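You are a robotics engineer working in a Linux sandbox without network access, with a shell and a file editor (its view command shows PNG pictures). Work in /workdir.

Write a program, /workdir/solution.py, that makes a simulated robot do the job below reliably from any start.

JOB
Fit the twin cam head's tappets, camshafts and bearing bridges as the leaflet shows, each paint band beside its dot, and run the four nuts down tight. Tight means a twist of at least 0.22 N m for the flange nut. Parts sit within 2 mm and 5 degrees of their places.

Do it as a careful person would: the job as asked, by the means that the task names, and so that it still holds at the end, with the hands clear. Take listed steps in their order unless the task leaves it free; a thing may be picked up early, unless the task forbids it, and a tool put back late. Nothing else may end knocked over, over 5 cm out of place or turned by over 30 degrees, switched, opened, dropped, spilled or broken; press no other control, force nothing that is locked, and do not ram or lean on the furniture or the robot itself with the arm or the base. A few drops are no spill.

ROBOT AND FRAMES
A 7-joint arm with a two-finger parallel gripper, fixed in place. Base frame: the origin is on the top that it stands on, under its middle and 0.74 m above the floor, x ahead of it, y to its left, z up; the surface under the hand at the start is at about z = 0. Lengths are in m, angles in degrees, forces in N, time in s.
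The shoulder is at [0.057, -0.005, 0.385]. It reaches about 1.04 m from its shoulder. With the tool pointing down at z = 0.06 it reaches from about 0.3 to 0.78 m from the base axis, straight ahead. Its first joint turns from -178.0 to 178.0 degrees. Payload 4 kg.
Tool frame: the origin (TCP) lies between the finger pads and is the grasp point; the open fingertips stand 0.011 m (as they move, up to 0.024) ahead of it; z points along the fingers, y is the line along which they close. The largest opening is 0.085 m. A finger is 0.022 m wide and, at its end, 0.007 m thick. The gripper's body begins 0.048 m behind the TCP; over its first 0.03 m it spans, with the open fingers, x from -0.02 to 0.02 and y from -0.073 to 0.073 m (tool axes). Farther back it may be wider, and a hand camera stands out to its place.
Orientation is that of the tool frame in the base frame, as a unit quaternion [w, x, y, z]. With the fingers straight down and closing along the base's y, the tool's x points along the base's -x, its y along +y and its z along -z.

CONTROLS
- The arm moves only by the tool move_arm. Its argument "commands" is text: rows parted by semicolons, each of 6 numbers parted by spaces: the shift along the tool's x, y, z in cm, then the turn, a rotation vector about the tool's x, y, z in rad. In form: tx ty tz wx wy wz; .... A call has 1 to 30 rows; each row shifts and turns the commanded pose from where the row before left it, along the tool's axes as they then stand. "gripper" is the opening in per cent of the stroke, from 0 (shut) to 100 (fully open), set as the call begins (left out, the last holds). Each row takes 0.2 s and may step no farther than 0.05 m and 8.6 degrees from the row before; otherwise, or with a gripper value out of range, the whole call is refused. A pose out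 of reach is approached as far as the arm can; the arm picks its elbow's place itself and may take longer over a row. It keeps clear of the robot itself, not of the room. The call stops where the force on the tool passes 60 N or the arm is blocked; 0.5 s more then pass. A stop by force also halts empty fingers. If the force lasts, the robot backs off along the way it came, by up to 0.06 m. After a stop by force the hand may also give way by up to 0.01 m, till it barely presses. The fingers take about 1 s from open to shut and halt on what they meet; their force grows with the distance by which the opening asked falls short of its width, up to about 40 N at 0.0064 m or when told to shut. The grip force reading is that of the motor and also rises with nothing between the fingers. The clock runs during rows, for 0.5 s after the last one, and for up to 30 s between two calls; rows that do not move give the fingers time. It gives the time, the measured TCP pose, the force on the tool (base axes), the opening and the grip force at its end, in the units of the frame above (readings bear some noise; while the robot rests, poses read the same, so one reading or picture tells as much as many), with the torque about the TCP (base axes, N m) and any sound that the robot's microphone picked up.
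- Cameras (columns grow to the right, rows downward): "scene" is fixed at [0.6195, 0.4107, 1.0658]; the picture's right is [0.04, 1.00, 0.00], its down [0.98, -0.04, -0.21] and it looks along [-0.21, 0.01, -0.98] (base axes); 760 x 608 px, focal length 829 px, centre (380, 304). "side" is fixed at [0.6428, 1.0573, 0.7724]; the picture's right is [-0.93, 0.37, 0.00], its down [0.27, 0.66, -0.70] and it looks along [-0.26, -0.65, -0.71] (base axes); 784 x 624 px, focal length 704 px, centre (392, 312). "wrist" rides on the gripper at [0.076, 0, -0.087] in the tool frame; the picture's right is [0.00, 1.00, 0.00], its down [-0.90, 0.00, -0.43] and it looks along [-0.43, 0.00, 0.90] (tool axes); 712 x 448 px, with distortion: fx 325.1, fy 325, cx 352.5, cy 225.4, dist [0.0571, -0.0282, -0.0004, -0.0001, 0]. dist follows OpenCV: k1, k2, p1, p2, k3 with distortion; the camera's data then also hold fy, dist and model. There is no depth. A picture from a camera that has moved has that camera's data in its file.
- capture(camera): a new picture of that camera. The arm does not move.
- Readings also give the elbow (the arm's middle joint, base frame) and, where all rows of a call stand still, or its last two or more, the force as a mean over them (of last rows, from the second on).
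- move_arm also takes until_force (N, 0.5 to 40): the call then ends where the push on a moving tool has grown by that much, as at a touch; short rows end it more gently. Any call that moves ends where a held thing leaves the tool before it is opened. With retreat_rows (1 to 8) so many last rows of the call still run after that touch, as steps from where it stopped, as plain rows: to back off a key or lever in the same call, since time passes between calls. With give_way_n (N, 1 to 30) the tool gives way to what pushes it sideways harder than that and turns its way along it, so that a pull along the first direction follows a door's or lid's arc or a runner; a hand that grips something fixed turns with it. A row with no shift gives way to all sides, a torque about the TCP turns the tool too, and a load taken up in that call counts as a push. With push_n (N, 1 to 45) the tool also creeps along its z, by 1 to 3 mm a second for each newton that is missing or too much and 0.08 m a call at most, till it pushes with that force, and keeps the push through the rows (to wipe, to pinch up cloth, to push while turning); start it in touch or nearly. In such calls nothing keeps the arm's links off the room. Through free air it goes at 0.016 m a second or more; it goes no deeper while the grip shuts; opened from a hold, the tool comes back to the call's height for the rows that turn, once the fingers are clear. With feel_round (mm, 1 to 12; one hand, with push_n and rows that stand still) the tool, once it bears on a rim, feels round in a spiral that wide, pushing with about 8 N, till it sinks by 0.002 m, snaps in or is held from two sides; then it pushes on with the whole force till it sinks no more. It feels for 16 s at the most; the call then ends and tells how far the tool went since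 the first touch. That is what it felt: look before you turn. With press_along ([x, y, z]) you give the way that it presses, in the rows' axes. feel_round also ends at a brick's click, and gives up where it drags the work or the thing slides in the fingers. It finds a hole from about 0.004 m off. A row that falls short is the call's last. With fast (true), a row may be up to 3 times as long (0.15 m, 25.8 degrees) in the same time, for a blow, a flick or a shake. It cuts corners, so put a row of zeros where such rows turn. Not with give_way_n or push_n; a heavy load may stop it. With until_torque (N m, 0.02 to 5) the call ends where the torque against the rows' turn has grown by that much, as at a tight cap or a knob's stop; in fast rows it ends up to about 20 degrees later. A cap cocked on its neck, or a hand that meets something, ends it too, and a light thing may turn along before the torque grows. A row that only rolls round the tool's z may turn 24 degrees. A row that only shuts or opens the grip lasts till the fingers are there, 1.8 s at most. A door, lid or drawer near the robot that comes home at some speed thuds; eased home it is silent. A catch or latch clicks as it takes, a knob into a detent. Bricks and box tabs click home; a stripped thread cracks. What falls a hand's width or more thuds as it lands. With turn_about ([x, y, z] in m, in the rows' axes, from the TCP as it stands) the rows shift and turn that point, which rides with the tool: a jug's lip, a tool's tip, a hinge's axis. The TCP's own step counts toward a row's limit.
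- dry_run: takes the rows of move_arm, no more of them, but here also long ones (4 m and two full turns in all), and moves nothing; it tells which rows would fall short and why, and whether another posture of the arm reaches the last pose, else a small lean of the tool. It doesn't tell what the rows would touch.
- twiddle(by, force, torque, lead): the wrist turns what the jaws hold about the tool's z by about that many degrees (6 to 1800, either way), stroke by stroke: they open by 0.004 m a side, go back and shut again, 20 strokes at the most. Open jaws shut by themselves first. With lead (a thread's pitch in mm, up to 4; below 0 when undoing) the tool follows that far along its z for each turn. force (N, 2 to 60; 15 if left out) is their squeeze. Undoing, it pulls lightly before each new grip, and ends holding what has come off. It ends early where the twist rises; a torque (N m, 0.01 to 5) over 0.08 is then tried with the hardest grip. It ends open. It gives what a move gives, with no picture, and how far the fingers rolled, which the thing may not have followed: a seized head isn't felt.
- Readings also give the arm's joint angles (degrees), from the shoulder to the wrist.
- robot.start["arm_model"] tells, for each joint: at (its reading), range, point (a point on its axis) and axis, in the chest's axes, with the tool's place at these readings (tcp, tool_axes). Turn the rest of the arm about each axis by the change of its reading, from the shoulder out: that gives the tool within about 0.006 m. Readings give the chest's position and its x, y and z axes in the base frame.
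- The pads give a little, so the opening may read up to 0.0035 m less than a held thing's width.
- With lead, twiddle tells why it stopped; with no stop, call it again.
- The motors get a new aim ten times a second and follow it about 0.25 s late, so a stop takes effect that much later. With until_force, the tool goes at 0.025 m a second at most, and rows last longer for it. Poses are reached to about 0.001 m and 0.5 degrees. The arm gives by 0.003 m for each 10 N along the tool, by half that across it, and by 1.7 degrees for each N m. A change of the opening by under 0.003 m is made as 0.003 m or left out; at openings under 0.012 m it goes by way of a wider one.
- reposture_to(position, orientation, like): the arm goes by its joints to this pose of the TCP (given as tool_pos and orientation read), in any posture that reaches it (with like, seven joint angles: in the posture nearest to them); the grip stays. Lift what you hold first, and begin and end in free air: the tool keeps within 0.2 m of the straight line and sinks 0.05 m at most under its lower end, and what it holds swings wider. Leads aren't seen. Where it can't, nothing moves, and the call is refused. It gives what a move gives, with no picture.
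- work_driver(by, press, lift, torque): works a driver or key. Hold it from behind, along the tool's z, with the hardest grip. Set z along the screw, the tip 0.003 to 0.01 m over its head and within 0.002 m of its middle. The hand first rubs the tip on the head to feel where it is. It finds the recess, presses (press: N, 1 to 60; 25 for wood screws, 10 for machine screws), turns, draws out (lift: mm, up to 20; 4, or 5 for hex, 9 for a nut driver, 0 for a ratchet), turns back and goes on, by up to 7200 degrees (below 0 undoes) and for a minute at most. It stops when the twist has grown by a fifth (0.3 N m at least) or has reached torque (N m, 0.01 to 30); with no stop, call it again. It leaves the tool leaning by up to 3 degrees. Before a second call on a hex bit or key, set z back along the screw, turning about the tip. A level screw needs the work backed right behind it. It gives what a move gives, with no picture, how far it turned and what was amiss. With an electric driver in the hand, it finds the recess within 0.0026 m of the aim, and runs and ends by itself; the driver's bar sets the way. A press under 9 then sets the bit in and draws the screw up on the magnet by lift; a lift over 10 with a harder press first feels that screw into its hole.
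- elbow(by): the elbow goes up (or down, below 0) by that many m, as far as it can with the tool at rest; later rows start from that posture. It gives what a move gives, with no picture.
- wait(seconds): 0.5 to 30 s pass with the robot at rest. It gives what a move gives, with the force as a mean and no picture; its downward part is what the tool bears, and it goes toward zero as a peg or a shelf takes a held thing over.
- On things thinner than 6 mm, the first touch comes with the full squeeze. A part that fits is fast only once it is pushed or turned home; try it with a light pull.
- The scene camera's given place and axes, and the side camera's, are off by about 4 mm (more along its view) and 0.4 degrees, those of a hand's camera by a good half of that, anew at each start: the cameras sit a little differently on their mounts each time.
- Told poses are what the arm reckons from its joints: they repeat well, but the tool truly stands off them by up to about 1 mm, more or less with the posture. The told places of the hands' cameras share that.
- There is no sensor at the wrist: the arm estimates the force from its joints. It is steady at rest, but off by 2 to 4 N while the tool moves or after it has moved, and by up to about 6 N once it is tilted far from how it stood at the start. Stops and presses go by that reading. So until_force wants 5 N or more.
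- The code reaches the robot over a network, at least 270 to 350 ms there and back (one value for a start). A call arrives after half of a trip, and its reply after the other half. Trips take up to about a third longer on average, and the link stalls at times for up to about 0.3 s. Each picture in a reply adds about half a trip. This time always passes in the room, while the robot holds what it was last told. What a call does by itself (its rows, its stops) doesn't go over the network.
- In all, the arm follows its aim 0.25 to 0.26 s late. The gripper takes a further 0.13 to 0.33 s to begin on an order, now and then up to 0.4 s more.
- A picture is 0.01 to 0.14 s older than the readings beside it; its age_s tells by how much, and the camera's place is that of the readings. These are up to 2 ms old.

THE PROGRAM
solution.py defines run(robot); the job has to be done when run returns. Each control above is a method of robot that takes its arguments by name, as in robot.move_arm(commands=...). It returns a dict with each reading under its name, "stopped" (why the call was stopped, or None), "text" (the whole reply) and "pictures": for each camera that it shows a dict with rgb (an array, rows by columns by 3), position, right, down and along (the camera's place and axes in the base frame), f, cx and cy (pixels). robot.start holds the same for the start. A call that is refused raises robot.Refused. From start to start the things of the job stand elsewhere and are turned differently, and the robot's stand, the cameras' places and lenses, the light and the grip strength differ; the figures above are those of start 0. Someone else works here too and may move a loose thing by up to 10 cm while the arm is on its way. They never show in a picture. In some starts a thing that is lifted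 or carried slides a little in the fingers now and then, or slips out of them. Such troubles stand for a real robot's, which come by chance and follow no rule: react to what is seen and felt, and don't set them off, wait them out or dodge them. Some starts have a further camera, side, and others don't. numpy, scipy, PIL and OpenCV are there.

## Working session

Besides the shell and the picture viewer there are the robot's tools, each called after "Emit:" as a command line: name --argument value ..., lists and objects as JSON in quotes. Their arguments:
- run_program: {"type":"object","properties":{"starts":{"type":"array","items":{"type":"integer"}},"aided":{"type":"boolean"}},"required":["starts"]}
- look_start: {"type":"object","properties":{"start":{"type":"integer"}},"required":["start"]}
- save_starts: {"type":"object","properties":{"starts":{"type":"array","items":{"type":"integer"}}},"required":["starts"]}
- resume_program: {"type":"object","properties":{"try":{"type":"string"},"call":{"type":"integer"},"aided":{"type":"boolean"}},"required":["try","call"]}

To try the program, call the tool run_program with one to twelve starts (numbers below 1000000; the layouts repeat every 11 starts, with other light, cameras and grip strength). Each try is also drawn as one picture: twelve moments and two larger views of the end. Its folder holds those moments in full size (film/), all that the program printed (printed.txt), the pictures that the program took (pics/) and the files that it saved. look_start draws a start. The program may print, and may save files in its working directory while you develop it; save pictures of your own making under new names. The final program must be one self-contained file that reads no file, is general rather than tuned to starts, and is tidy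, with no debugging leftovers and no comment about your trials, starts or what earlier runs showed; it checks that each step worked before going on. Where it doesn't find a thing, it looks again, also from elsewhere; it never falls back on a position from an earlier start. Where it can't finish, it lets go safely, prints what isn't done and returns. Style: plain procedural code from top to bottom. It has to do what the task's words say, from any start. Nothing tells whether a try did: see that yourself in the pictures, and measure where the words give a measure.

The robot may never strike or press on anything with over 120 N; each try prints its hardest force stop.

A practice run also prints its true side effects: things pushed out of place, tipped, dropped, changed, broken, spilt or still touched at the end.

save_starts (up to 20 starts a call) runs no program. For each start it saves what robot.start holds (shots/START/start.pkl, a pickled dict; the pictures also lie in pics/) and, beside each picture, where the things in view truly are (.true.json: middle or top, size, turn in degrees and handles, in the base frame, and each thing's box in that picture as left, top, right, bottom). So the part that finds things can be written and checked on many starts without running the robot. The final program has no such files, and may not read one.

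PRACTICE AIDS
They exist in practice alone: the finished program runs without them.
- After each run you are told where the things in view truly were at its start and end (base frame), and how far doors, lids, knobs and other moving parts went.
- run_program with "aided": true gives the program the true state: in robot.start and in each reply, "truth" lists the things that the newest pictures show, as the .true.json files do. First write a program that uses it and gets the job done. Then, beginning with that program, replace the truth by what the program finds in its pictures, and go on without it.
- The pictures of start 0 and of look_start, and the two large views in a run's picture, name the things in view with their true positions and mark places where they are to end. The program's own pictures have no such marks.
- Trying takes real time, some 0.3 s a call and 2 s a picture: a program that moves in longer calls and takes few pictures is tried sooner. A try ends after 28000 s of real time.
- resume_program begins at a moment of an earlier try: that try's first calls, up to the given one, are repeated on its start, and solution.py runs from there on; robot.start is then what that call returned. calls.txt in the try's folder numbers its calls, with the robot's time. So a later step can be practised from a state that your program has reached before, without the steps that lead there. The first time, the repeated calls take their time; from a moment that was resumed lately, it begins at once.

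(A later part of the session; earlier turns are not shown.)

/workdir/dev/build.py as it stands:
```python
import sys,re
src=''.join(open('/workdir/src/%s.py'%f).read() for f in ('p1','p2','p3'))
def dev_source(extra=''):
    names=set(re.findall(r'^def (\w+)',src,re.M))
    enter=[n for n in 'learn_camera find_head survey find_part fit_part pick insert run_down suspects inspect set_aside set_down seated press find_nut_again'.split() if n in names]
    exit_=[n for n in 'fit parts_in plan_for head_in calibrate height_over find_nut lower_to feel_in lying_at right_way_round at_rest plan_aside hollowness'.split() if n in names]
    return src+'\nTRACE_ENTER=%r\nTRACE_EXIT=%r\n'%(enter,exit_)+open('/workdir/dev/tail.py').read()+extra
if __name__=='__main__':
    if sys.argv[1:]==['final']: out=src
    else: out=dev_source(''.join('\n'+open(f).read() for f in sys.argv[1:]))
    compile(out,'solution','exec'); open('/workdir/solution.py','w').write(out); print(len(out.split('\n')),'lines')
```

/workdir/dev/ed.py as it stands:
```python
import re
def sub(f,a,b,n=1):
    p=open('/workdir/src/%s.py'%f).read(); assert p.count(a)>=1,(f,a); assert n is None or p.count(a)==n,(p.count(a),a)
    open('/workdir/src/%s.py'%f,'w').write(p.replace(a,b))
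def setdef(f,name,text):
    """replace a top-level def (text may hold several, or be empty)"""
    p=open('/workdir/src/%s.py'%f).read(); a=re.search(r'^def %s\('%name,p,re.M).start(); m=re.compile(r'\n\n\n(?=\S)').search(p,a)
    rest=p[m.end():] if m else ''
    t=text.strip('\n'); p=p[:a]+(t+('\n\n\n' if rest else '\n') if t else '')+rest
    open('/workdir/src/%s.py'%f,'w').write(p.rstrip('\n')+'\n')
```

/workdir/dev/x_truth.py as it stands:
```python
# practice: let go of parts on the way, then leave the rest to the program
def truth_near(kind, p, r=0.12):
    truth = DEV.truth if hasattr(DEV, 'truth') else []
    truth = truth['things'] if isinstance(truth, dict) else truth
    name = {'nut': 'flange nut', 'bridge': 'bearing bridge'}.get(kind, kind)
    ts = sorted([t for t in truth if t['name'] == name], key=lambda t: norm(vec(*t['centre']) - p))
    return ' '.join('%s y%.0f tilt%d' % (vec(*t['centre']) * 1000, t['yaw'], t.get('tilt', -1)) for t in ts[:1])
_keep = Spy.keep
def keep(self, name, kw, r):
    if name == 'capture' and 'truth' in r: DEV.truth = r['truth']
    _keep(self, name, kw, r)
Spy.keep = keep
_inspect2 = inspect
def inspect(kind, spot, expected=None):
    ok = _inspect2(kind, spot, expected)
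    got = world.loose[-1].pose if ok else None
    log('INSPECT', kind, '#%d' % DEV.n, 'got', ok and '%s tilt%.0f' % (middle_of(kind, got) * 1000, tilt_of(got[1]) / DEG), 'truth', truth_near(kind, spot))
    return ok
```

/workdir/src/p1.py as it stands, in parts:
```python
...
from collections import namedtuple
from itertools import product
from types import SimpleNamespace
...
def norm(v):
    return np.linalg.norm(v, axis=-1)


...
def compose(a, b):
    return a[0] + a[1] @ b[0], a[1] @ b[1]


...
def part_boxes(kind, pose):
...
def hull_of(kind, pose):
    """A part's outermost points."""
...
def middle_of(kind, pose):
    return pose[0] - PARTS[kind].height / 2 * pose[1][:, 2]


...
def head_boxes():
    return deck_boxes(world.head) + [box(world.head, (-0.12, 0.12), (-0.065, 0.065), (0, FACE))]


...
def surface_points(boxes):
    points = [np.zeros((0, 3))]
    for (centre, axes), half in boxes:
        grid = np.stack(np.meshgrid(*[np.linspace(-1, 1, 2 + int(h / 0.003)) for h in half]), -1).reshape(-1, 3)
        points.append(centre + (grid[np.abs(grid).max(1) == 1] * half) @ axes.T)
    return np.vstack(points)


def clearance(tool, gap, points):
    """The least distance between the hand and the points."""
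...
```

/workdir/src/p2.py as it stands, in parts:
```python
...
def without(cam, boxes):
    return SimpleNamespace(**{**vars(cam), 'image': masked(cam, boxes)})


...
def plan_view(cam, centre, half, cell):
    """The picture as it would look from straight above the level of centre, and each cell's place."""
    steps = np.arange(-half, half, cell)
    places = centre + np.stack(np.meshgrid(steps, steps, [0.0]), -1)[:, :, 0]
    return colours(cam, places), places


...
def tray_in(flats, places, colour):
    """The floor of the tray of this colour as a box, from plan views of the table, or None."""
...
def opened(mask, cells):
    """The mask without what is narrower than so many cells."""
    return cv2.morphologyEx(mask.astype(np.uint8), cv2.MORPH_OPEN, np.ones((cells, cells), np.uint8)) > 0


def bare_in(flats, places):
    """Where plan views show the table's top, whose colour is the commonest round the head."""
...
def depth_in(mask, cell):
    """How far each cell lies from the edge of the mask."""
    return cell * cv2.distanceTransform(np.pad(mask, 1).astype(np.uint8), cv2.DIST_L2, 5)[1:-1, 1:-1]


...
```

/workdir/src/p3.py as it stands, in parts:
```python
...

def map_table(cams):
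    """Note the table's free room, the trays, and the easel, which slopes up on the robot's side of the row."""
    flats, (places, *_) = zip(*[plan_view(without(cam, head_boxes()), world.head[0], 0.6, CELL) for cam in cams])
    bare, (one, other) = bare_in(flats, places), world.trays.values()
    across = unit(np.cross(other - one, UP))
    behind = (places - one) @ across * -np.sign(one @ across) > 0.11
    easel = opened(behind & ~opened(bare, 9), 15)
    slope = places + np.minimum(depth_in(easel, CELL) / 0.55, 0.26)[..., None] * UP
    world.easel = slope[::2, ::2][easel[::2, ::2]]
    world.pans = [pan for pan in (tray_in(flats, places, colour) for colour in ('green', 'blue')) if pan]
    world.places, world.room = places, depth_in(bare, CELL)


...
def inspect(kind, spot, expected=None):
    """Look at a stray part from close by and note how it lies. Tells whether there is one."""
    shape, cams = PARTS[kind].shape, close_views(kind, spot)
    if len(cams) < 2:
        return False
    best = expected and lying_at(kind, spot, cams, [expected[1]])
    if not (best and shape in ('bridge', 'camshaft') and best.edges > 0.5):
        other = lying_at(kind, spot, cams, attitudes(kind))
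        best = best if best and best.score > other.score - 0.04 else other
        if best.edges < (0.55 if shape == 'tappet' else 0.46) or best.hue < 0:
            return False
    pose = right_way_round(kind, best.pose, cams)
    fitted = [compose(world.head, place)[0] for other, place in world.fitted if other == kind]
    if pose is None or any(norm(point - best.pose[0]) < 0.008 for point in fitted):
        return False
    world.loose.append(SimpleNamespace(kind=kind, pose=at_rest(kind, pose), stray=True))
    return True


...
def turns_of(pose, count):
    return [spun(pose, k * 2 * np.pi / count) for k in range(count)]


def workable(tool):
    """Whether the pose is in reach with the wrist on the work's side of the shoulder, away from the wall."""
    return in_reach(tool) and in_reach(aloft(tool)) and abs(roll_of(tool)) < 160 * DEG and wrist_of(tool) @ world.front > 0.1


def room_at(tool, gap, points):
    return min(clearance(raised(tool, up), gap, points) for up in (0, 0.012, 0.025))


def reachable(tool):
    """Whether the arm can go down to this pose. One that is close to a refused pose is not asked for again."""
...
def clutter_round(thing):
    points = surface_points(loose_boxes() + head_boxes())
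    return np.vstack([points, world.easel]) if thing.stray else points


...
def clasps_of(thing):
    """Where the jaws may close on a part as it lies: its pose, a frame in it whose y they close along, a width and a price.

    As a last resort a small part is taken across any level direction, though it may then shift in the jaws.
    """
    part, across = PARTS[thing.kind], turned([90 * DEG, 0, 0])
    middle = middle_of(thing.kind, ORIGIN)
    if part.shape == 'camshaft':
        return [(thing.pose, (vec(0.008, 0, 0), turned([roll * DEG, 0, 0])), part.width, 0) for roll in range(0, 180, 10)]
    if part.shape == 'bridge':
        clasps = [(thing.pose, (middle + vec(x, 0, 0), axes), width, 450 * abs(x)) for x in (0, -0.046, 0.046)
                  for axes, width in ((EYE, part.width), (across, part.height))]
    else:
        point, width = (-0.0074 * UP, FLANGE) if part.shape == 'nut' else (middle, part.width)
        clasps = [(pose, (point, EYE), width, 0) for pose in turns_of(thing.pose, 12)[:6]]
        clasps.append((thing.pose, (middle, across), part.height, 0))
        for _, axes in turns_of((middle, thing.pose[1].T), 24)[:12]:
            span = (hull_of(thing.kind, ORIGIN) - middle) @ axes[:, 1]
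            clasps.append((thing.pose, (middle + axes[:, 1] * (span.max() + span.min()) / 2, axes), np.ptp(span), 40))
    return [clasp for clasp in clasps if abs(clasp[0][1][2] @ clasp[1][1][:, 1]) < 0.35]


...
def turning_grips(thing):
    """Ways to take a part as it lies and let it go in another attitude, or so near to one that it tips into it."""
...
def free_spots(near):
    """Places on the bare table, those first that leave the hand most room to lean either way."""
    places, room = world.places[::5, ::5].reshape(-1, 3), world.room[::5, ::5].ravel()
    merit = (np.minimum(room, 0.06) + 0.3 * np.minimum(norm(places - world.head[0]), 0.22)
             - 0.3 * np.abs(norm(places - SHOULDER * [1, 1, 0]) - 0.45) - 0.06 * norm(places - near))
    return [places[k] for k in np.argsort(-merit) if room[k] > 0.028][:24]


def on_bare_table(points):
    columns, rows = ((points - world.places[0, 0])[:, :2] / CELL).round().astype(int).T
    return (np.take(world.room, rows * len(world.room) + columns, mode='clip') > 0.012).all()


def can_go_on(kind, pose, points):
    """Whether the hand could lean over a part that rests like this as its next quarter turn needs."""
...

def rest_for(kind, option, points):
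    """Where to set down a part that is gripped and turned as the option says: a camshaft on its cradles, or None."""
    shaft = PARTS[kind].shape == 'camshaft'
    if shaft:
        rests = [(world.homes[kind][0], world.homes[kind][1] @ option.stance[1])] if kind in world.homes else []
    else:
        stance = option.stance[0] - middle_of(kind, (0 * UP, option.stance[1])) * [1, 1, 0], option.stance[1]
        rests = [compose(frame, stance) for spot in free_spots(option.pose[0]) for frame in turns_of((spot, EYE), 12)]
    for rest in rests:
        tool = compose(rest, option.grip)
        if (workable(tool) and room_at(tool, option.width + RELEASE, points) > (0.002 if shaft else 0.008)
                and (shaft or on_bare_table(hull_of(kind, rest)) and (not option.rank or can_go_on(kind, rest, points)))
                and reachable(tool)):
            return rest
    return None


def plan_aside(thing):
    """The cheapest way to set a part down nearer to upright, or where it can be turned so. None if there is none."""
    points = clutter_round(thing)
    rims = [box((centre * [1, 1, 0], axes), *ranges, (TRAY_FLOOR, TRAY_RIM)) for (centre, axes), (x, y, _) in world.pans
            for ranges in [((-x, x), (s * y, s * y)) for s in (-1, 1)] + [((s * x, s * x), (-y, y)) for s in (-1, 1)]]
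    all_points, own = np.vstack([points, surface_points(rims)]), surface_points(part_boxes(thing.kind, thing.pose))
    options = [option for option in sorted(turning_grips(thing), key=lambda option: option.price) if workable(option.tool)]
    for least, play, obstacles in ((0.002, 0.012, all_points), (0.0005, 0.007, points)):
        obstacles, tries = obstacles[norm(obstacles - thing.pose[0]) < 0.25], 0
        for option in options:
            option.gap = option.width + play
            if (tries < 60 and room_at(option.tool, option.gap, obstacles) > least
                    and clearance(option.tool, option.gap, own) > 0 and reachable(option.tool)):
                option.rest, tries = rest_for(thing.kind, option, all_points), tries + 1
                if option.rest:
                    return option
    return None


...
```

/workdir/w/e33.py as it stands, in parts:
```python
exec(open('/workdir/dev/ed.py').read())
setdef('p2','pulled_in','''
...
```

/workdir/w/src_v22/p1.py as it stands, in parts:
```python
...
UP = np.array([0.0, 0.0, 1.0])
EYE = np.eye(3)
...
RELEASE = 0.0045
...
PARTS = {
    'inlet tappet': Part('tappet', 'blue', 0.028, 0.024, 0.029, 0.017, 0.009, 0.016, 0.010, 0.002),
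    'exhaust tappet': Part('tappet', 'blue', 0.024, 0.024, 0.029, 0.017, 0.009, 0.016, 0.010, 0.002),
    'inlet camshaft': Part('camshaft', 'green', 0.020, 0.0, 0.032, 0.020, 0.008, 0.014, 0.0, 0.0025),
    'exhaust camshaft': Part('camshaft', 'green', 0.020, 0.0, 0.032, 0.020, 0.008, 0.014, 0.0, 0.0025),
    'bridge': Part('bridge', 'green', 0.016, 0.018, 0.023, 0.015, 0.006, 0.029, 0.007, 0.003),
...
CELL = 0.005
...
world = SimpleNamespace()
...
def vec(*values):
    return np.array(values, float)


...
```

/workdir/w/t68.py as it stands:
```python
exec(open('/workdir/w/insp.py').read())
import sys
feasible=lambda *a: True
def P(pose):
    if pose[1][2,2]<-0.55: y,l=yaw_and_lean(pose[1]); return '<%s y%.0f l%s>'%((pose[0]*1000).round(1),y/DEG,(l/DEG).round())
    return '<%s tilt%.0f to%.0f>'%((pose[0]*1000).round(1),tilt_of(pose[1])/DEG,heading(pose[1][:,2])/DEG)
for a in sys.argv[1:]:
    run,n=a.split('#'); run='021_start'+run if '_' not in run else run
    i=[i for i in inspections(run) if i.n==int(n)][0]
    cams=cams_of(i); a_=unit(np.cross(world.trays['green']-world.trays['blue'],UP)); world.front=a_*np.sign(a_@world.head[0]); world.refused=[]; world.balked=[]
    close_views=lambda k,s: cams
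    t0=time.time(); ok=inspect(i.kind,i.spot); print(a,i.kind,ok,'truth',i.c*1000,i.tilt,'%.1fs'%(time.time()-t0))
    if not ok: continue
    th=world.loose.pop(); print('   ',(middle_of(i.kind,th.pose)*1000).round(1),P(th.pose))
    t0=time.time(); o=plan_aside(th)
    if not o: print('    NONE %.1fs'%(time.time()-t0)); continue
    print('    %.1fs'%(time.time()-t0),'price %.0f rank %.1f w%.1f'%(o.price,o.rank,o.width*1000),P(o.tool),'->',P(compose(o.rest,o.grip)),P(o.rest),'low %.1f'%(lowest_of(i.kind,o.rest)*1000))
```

View /workdir/w/a.png

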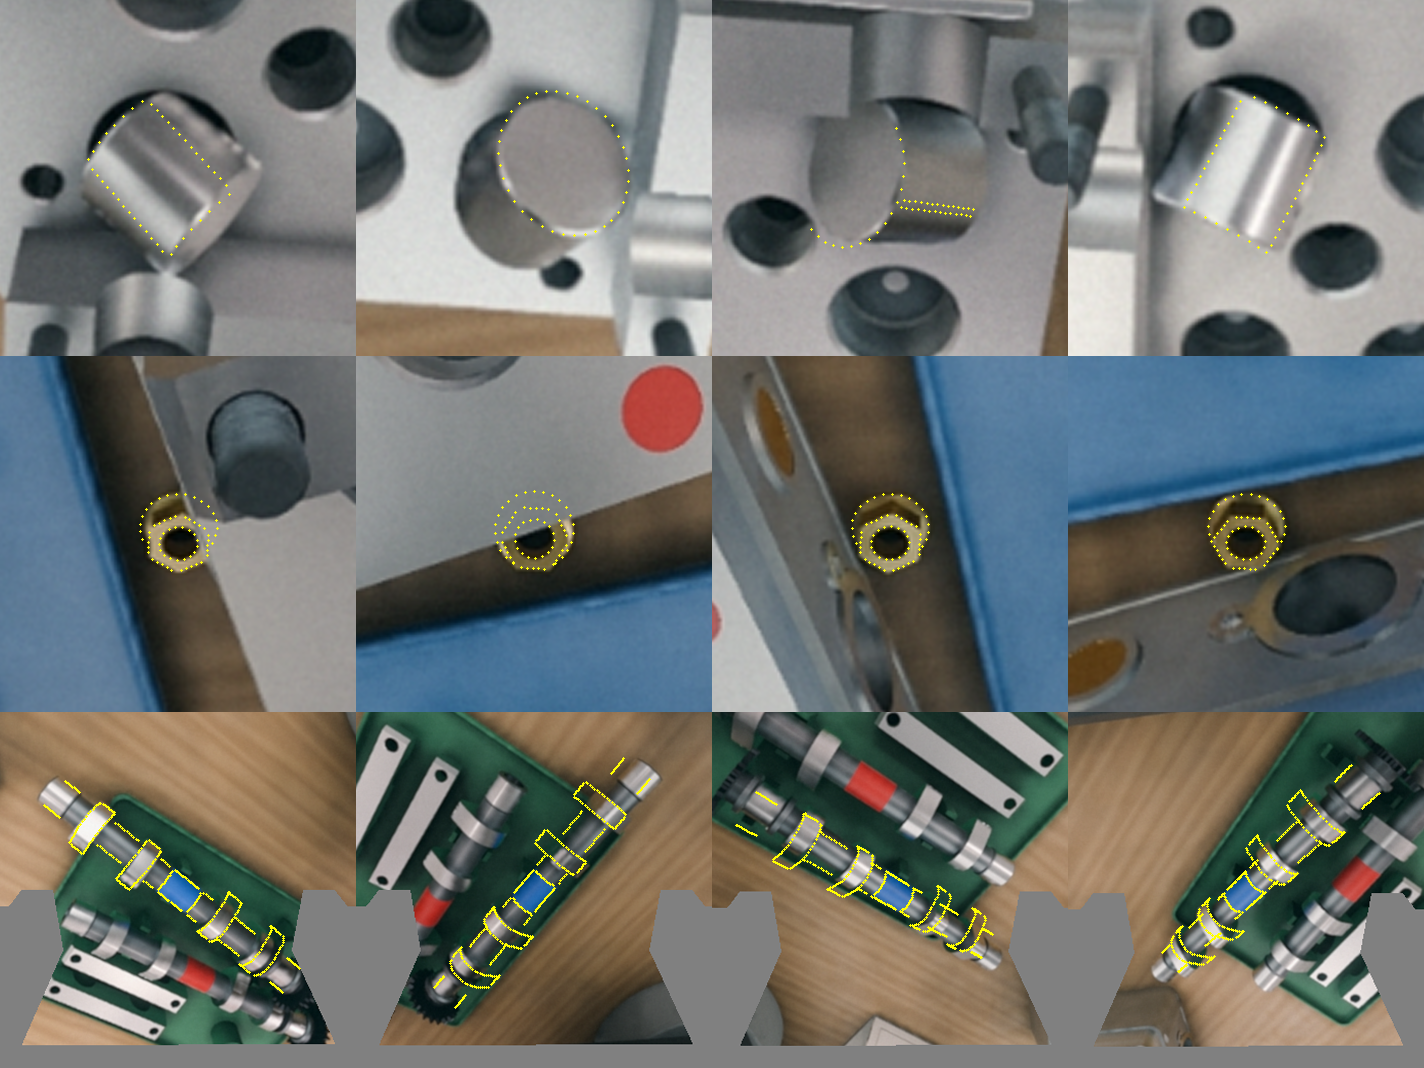

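```bash
cd /workdir && python3 - <<'E'
exec(open('/workdir/dev/ed.py').read())
sub('p3',"best.edges < (0.55 if shape == 'tappet' else 0.46)","best.edges < (0.5 if shape == 'tappet' else 0.46)")
sub('p3',"""            clasps.append((thing.pose, (middle + axes[:, 1] * (span.max() + span.min()) / 2, axes), np.ptp(span), 40))
""","""            point = middle + axes @ vec(0, (span.max() + span.min()) / 2, 0.002)
            clasps.append((thing.pose, (point, axes), np.ptp(span), 40))
""")
s=open('/workdir/w/t68.py').read()
s=s.replace("    if not o: print('    NONE %.1fs'%(time.time()-t0)); continue","""    if not o:
        print('    NONE %.1fs'%(time.time()-t0)); O=sorted(turning_grips(th),key=lambda o:o.price); W=[o for o in O if workable(o.tool)]; pts=clutter_round(th); own=surface_points(part_boxes(th.kind,th.pose))
        A=[o for o in W[:600] if room_at(o.tool,o.width+0.007,pts)>0.0005]; B=[o for o in A if clearance(o.tool,o.width+0.007,own)>0]
        print('    options',len(O),'workable',len(W),'room',len(A),'own',len(B),'homes',list(world.homes),'loose',[(t.kind,(t.pose[0]*1000).round()) for t in world.loose if 'cam' in t.kind])
        for o in B[:3]:
            if th.kind in world.homes:
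                rest=world.homes[th.kind][0],world.homes[th.kind][1]@o.stance[1]; tool=compose(rest,o.grip); print('     ',P(o.tool),P(tool),workable(tool),room_at(tool,o.width+RELEASE,pts),room_at(tool,o.width+RELEASE,world.easel))
        for o in W[:3]: print('   w  ',P(o.tool),room_at(o.tool,o.width+0.007,pts),room_at(o.tool,o.width+0.007,world.easel),clearance(o.tool,o.width+0.007,own))
        continue""")
open('/workdir/w/t68.py','w').write(s)
E
timeout 500 python3 w/t68.py 2#84 0#1254 2#7627 9#144
```

```text
2#84 inlet tappet True truth [413. 272.  70.] 56 1.4s
    [412.2 273.3  71.3] <[418.5 280.3  78.8] tilt51 to48>
    1.8s price 50 rank 0.0 w36.7 <[415.  272.5  89.5] y165 l[10.  0.]> -> <[501.7 185.   33.4] y-91 l[ -5. -28.]> <[489.7 189.   28.6] tilt20 to150> low 1.2
0#1254 nut True truth [431. 154.  15.] 0 5.9s
    [380.2 261.9   4. ] <[380.2 261.9   8. ] tilt0 to-54>
    10.1s price 51 rank 0.0 w17.3 <[381.8 255.9  26.9] y105 l[10. -0.]> -> <[504.3 -60.7  26.9] y114 l[10. -0.]> <[501.7 -55.    8. ] tilt0 to0> low 0.0
2#7627 inlet camshaft True truth [203. 174.  19.] 28 4.9s
    [210.6 171.5  19.7] <[210.6 171.5  19.7] tilt16 to-96>
    NONE 15.0s
    options 7857 workable 3705 room 0 own 0 homes ['bridge', 'inlet tappet', 'nut', 'exhaust tappet', 'inlet camshaft', 'exhaust camshaft'] loose [('exhaust camshaft', array([ 52., 319.,  32.]))]
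   w   <[205.7 173.3  28.6] y167 l[2. 4.]> 0.0 0.0 0.0006828723588842055
   w   <[205.7 173.3  28.6] y-13 l[-2. -4.]> 0.0 0.0 0.0006828723588842038
   w   <[204.8 173.6  28.5] y166 l[12.  4.]> 0.0 0.0 0.0006828723588842142
9#144 inlet camshaft True truth [237. 148.  34.] 64 5.0s
    [242.  143.5  34.9] <[242.  143.5  34.9] tilt64 to-134>
    NONE 1.5s
    options 10481 workable 6203 room 580 own 244 homes ['bridge', 'inlet tappet', 'nut', 'exhaust tappet', 'exhaust camshaft', 'inlet camshaft'] loose [('exhaust camshaft', array([239., 220.,  32.]))]
      <[237.  150.2  44.7] y133 l[-2.  6.]> <[198.5 188.4  38.6] y143 l[-8. 40.]> True 0.0 0.02
      <[237.  150.2  44.7] y-47 l[ 2. -6.]> <[198.5 188.4  38.6] y-37 l[  8. -40.]> True 0.0 0.02
      <[238.1 149.1  44.6] y133 l[8. 6.]> <[199.7 187.5  38.7] y139 l[-0. 40.]> True 0.0 0.02
   w   <[237.3 145.4  44.1] y135 l[ 37. -15.]> 0.012120495787372329 0.02 0.0
   w   <[237.3 145.4  44.1] y-45 l[-37.  15.]> 0.012120495787372322 0.02 0.0
   w   <[240.2 141.2  46.5] y135 l[ 37. -15.]> 0.013684713815342442 0.02 0.0
```

```bash
cd /workdir && cat > w/e35.py <<'E'
exec(open('/workdir/dev/ed.py').read())
setdef('p3','map_table','''
def map_table(cams):
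    """Note the table's free room, the trays, and the easel, which slopes up on the robot's side of the row."""
    flats, (places, *_) = zip(*[plan_view(without(cam, head_boxes()), world.head[0], 0.6, CELL) for cam in cams + world.before])
    now = flats[:len(cams)]
    behind = (places - world.trays['green']) @ world.front < -0.11
    easel = opened(behind & ~opened(bare_in(flats, places), 9), 15)
    slope = places + np.minimum(depth_in(easel, CELL) / 0.55, 0.26)[..., None] * UP
    world.easel = slope[::2, ::2][easel[::2, ::2]]
    world.pans = [pan for pan in (tray_in(now, places, colour) for colour in ('green', 'blue')) if pan]
    world.places, world.room = places, depth_in(bare_in(now, places), CELL)
''')
setdef('p3','rest_for','''
def rests_for(kind, option, points):
    """Where there is room to set down a part that is gripped and turned as the option says: a camshaft on its cradles."""
    shaft = PARTS[kind].shape == 'camshaft'
    if shaft:
        rests = [(world.homes[kind][0], world.homes[kind][1] @ option.stance[1])] if kind in world.homes else []
    else:
        stance = option.stance[0] - middle_of(kind, (0 * UP, option.stance[1])) * [1, 1, 0], option.stance[1]
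        rests = [compose(frame, stance) for spot in free_spots(option.pose[0]) for frame in turns_of((spot, EYE), 12)]
    for rest in rests:
        tool = compose(rest, option.grip)
        if (workable(tool) and room_at(tool, option.width + RELEASE, points) > (0.002 if shaft else 0.008)
                and (shaft or on_bare_table(hull_of(kind, rest)) and (not option.rank or can_go_on(kind, rest, points)))):
            yield rest
''')
sub('p3',"""        obstacles, tries = obstacles[norm(obstacles - thing.pose[0]) < 0.25], 0
        for option in options:
            option.gap = option.width + play
            if (tries < 60 and room_at(option.tool, option.gap, obstacles) > least
                    and clearance(option.tool, option.gap, own) > 0 and reachable(option.tool)):
                option.rest, tries = rest_for(thing.kind, option, all_points), tries + 1
                if option.rest:
                    return option
""","""        obstacles = obstacles[norm(obstacles - thing.pose[0]) < 0.25]
        roomy = (option for option in options if clearance(option.tool, option.width + play, own) > 0
                 and room_at(option.tool, option.width + play, obstacles) > least)
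        for option in islice(roomy, 1000 if PARTS[thing.kind].shape == 'camshaft' else 60):
            for rest in rests_for(thing.kind, option, all_points):
                if not reachable(option.tool):
                    break
                if reachable(compose(rest, option.grip)):
                    return SimpleNamespace(**vars(option), rest=rest, gap=option.width + play)
""")
sub('p1',"from itertools import product","from itertools import islice, product")
E
python3 w/e35.py; timeout 500 python3 w/t68.py 9#144 0#1254; python3 dev/build.py dev/x_truth.py; cp -r src w/src_v23
```

```text
9#144 inlet camshaft True truth [237. 148.  34.] 64 5.1s
    [242.  143.5  34.9] <[242.  143.5  34.9] tilt64 to-134>
    5.3s price 23 rank 0.7 w20.0 <[241.3 142.4  51.6] y133 l[28. -4.]> -> <[204.3 183.6  47.7] y136 l[19. 20.]> <[202. 178.  32.] tilt40 to-131> low 6.3
0#1254 nut True truth [431. 154.  15.] 0 6.4s
    [380.2 261.9   4. ] <[380.2 261.9   8. ] tilt0 to-54>
    10.9s price 51 rank 0.0 w17.3 <[381.8 255.9  26.9] y105 l[10. -0.]> -> <[504.3 -60.7  26.9] y114 l[10. -0.]> <[501.7 -55.    8. ] tilt0 to0> low 0.0
2032 lines
```

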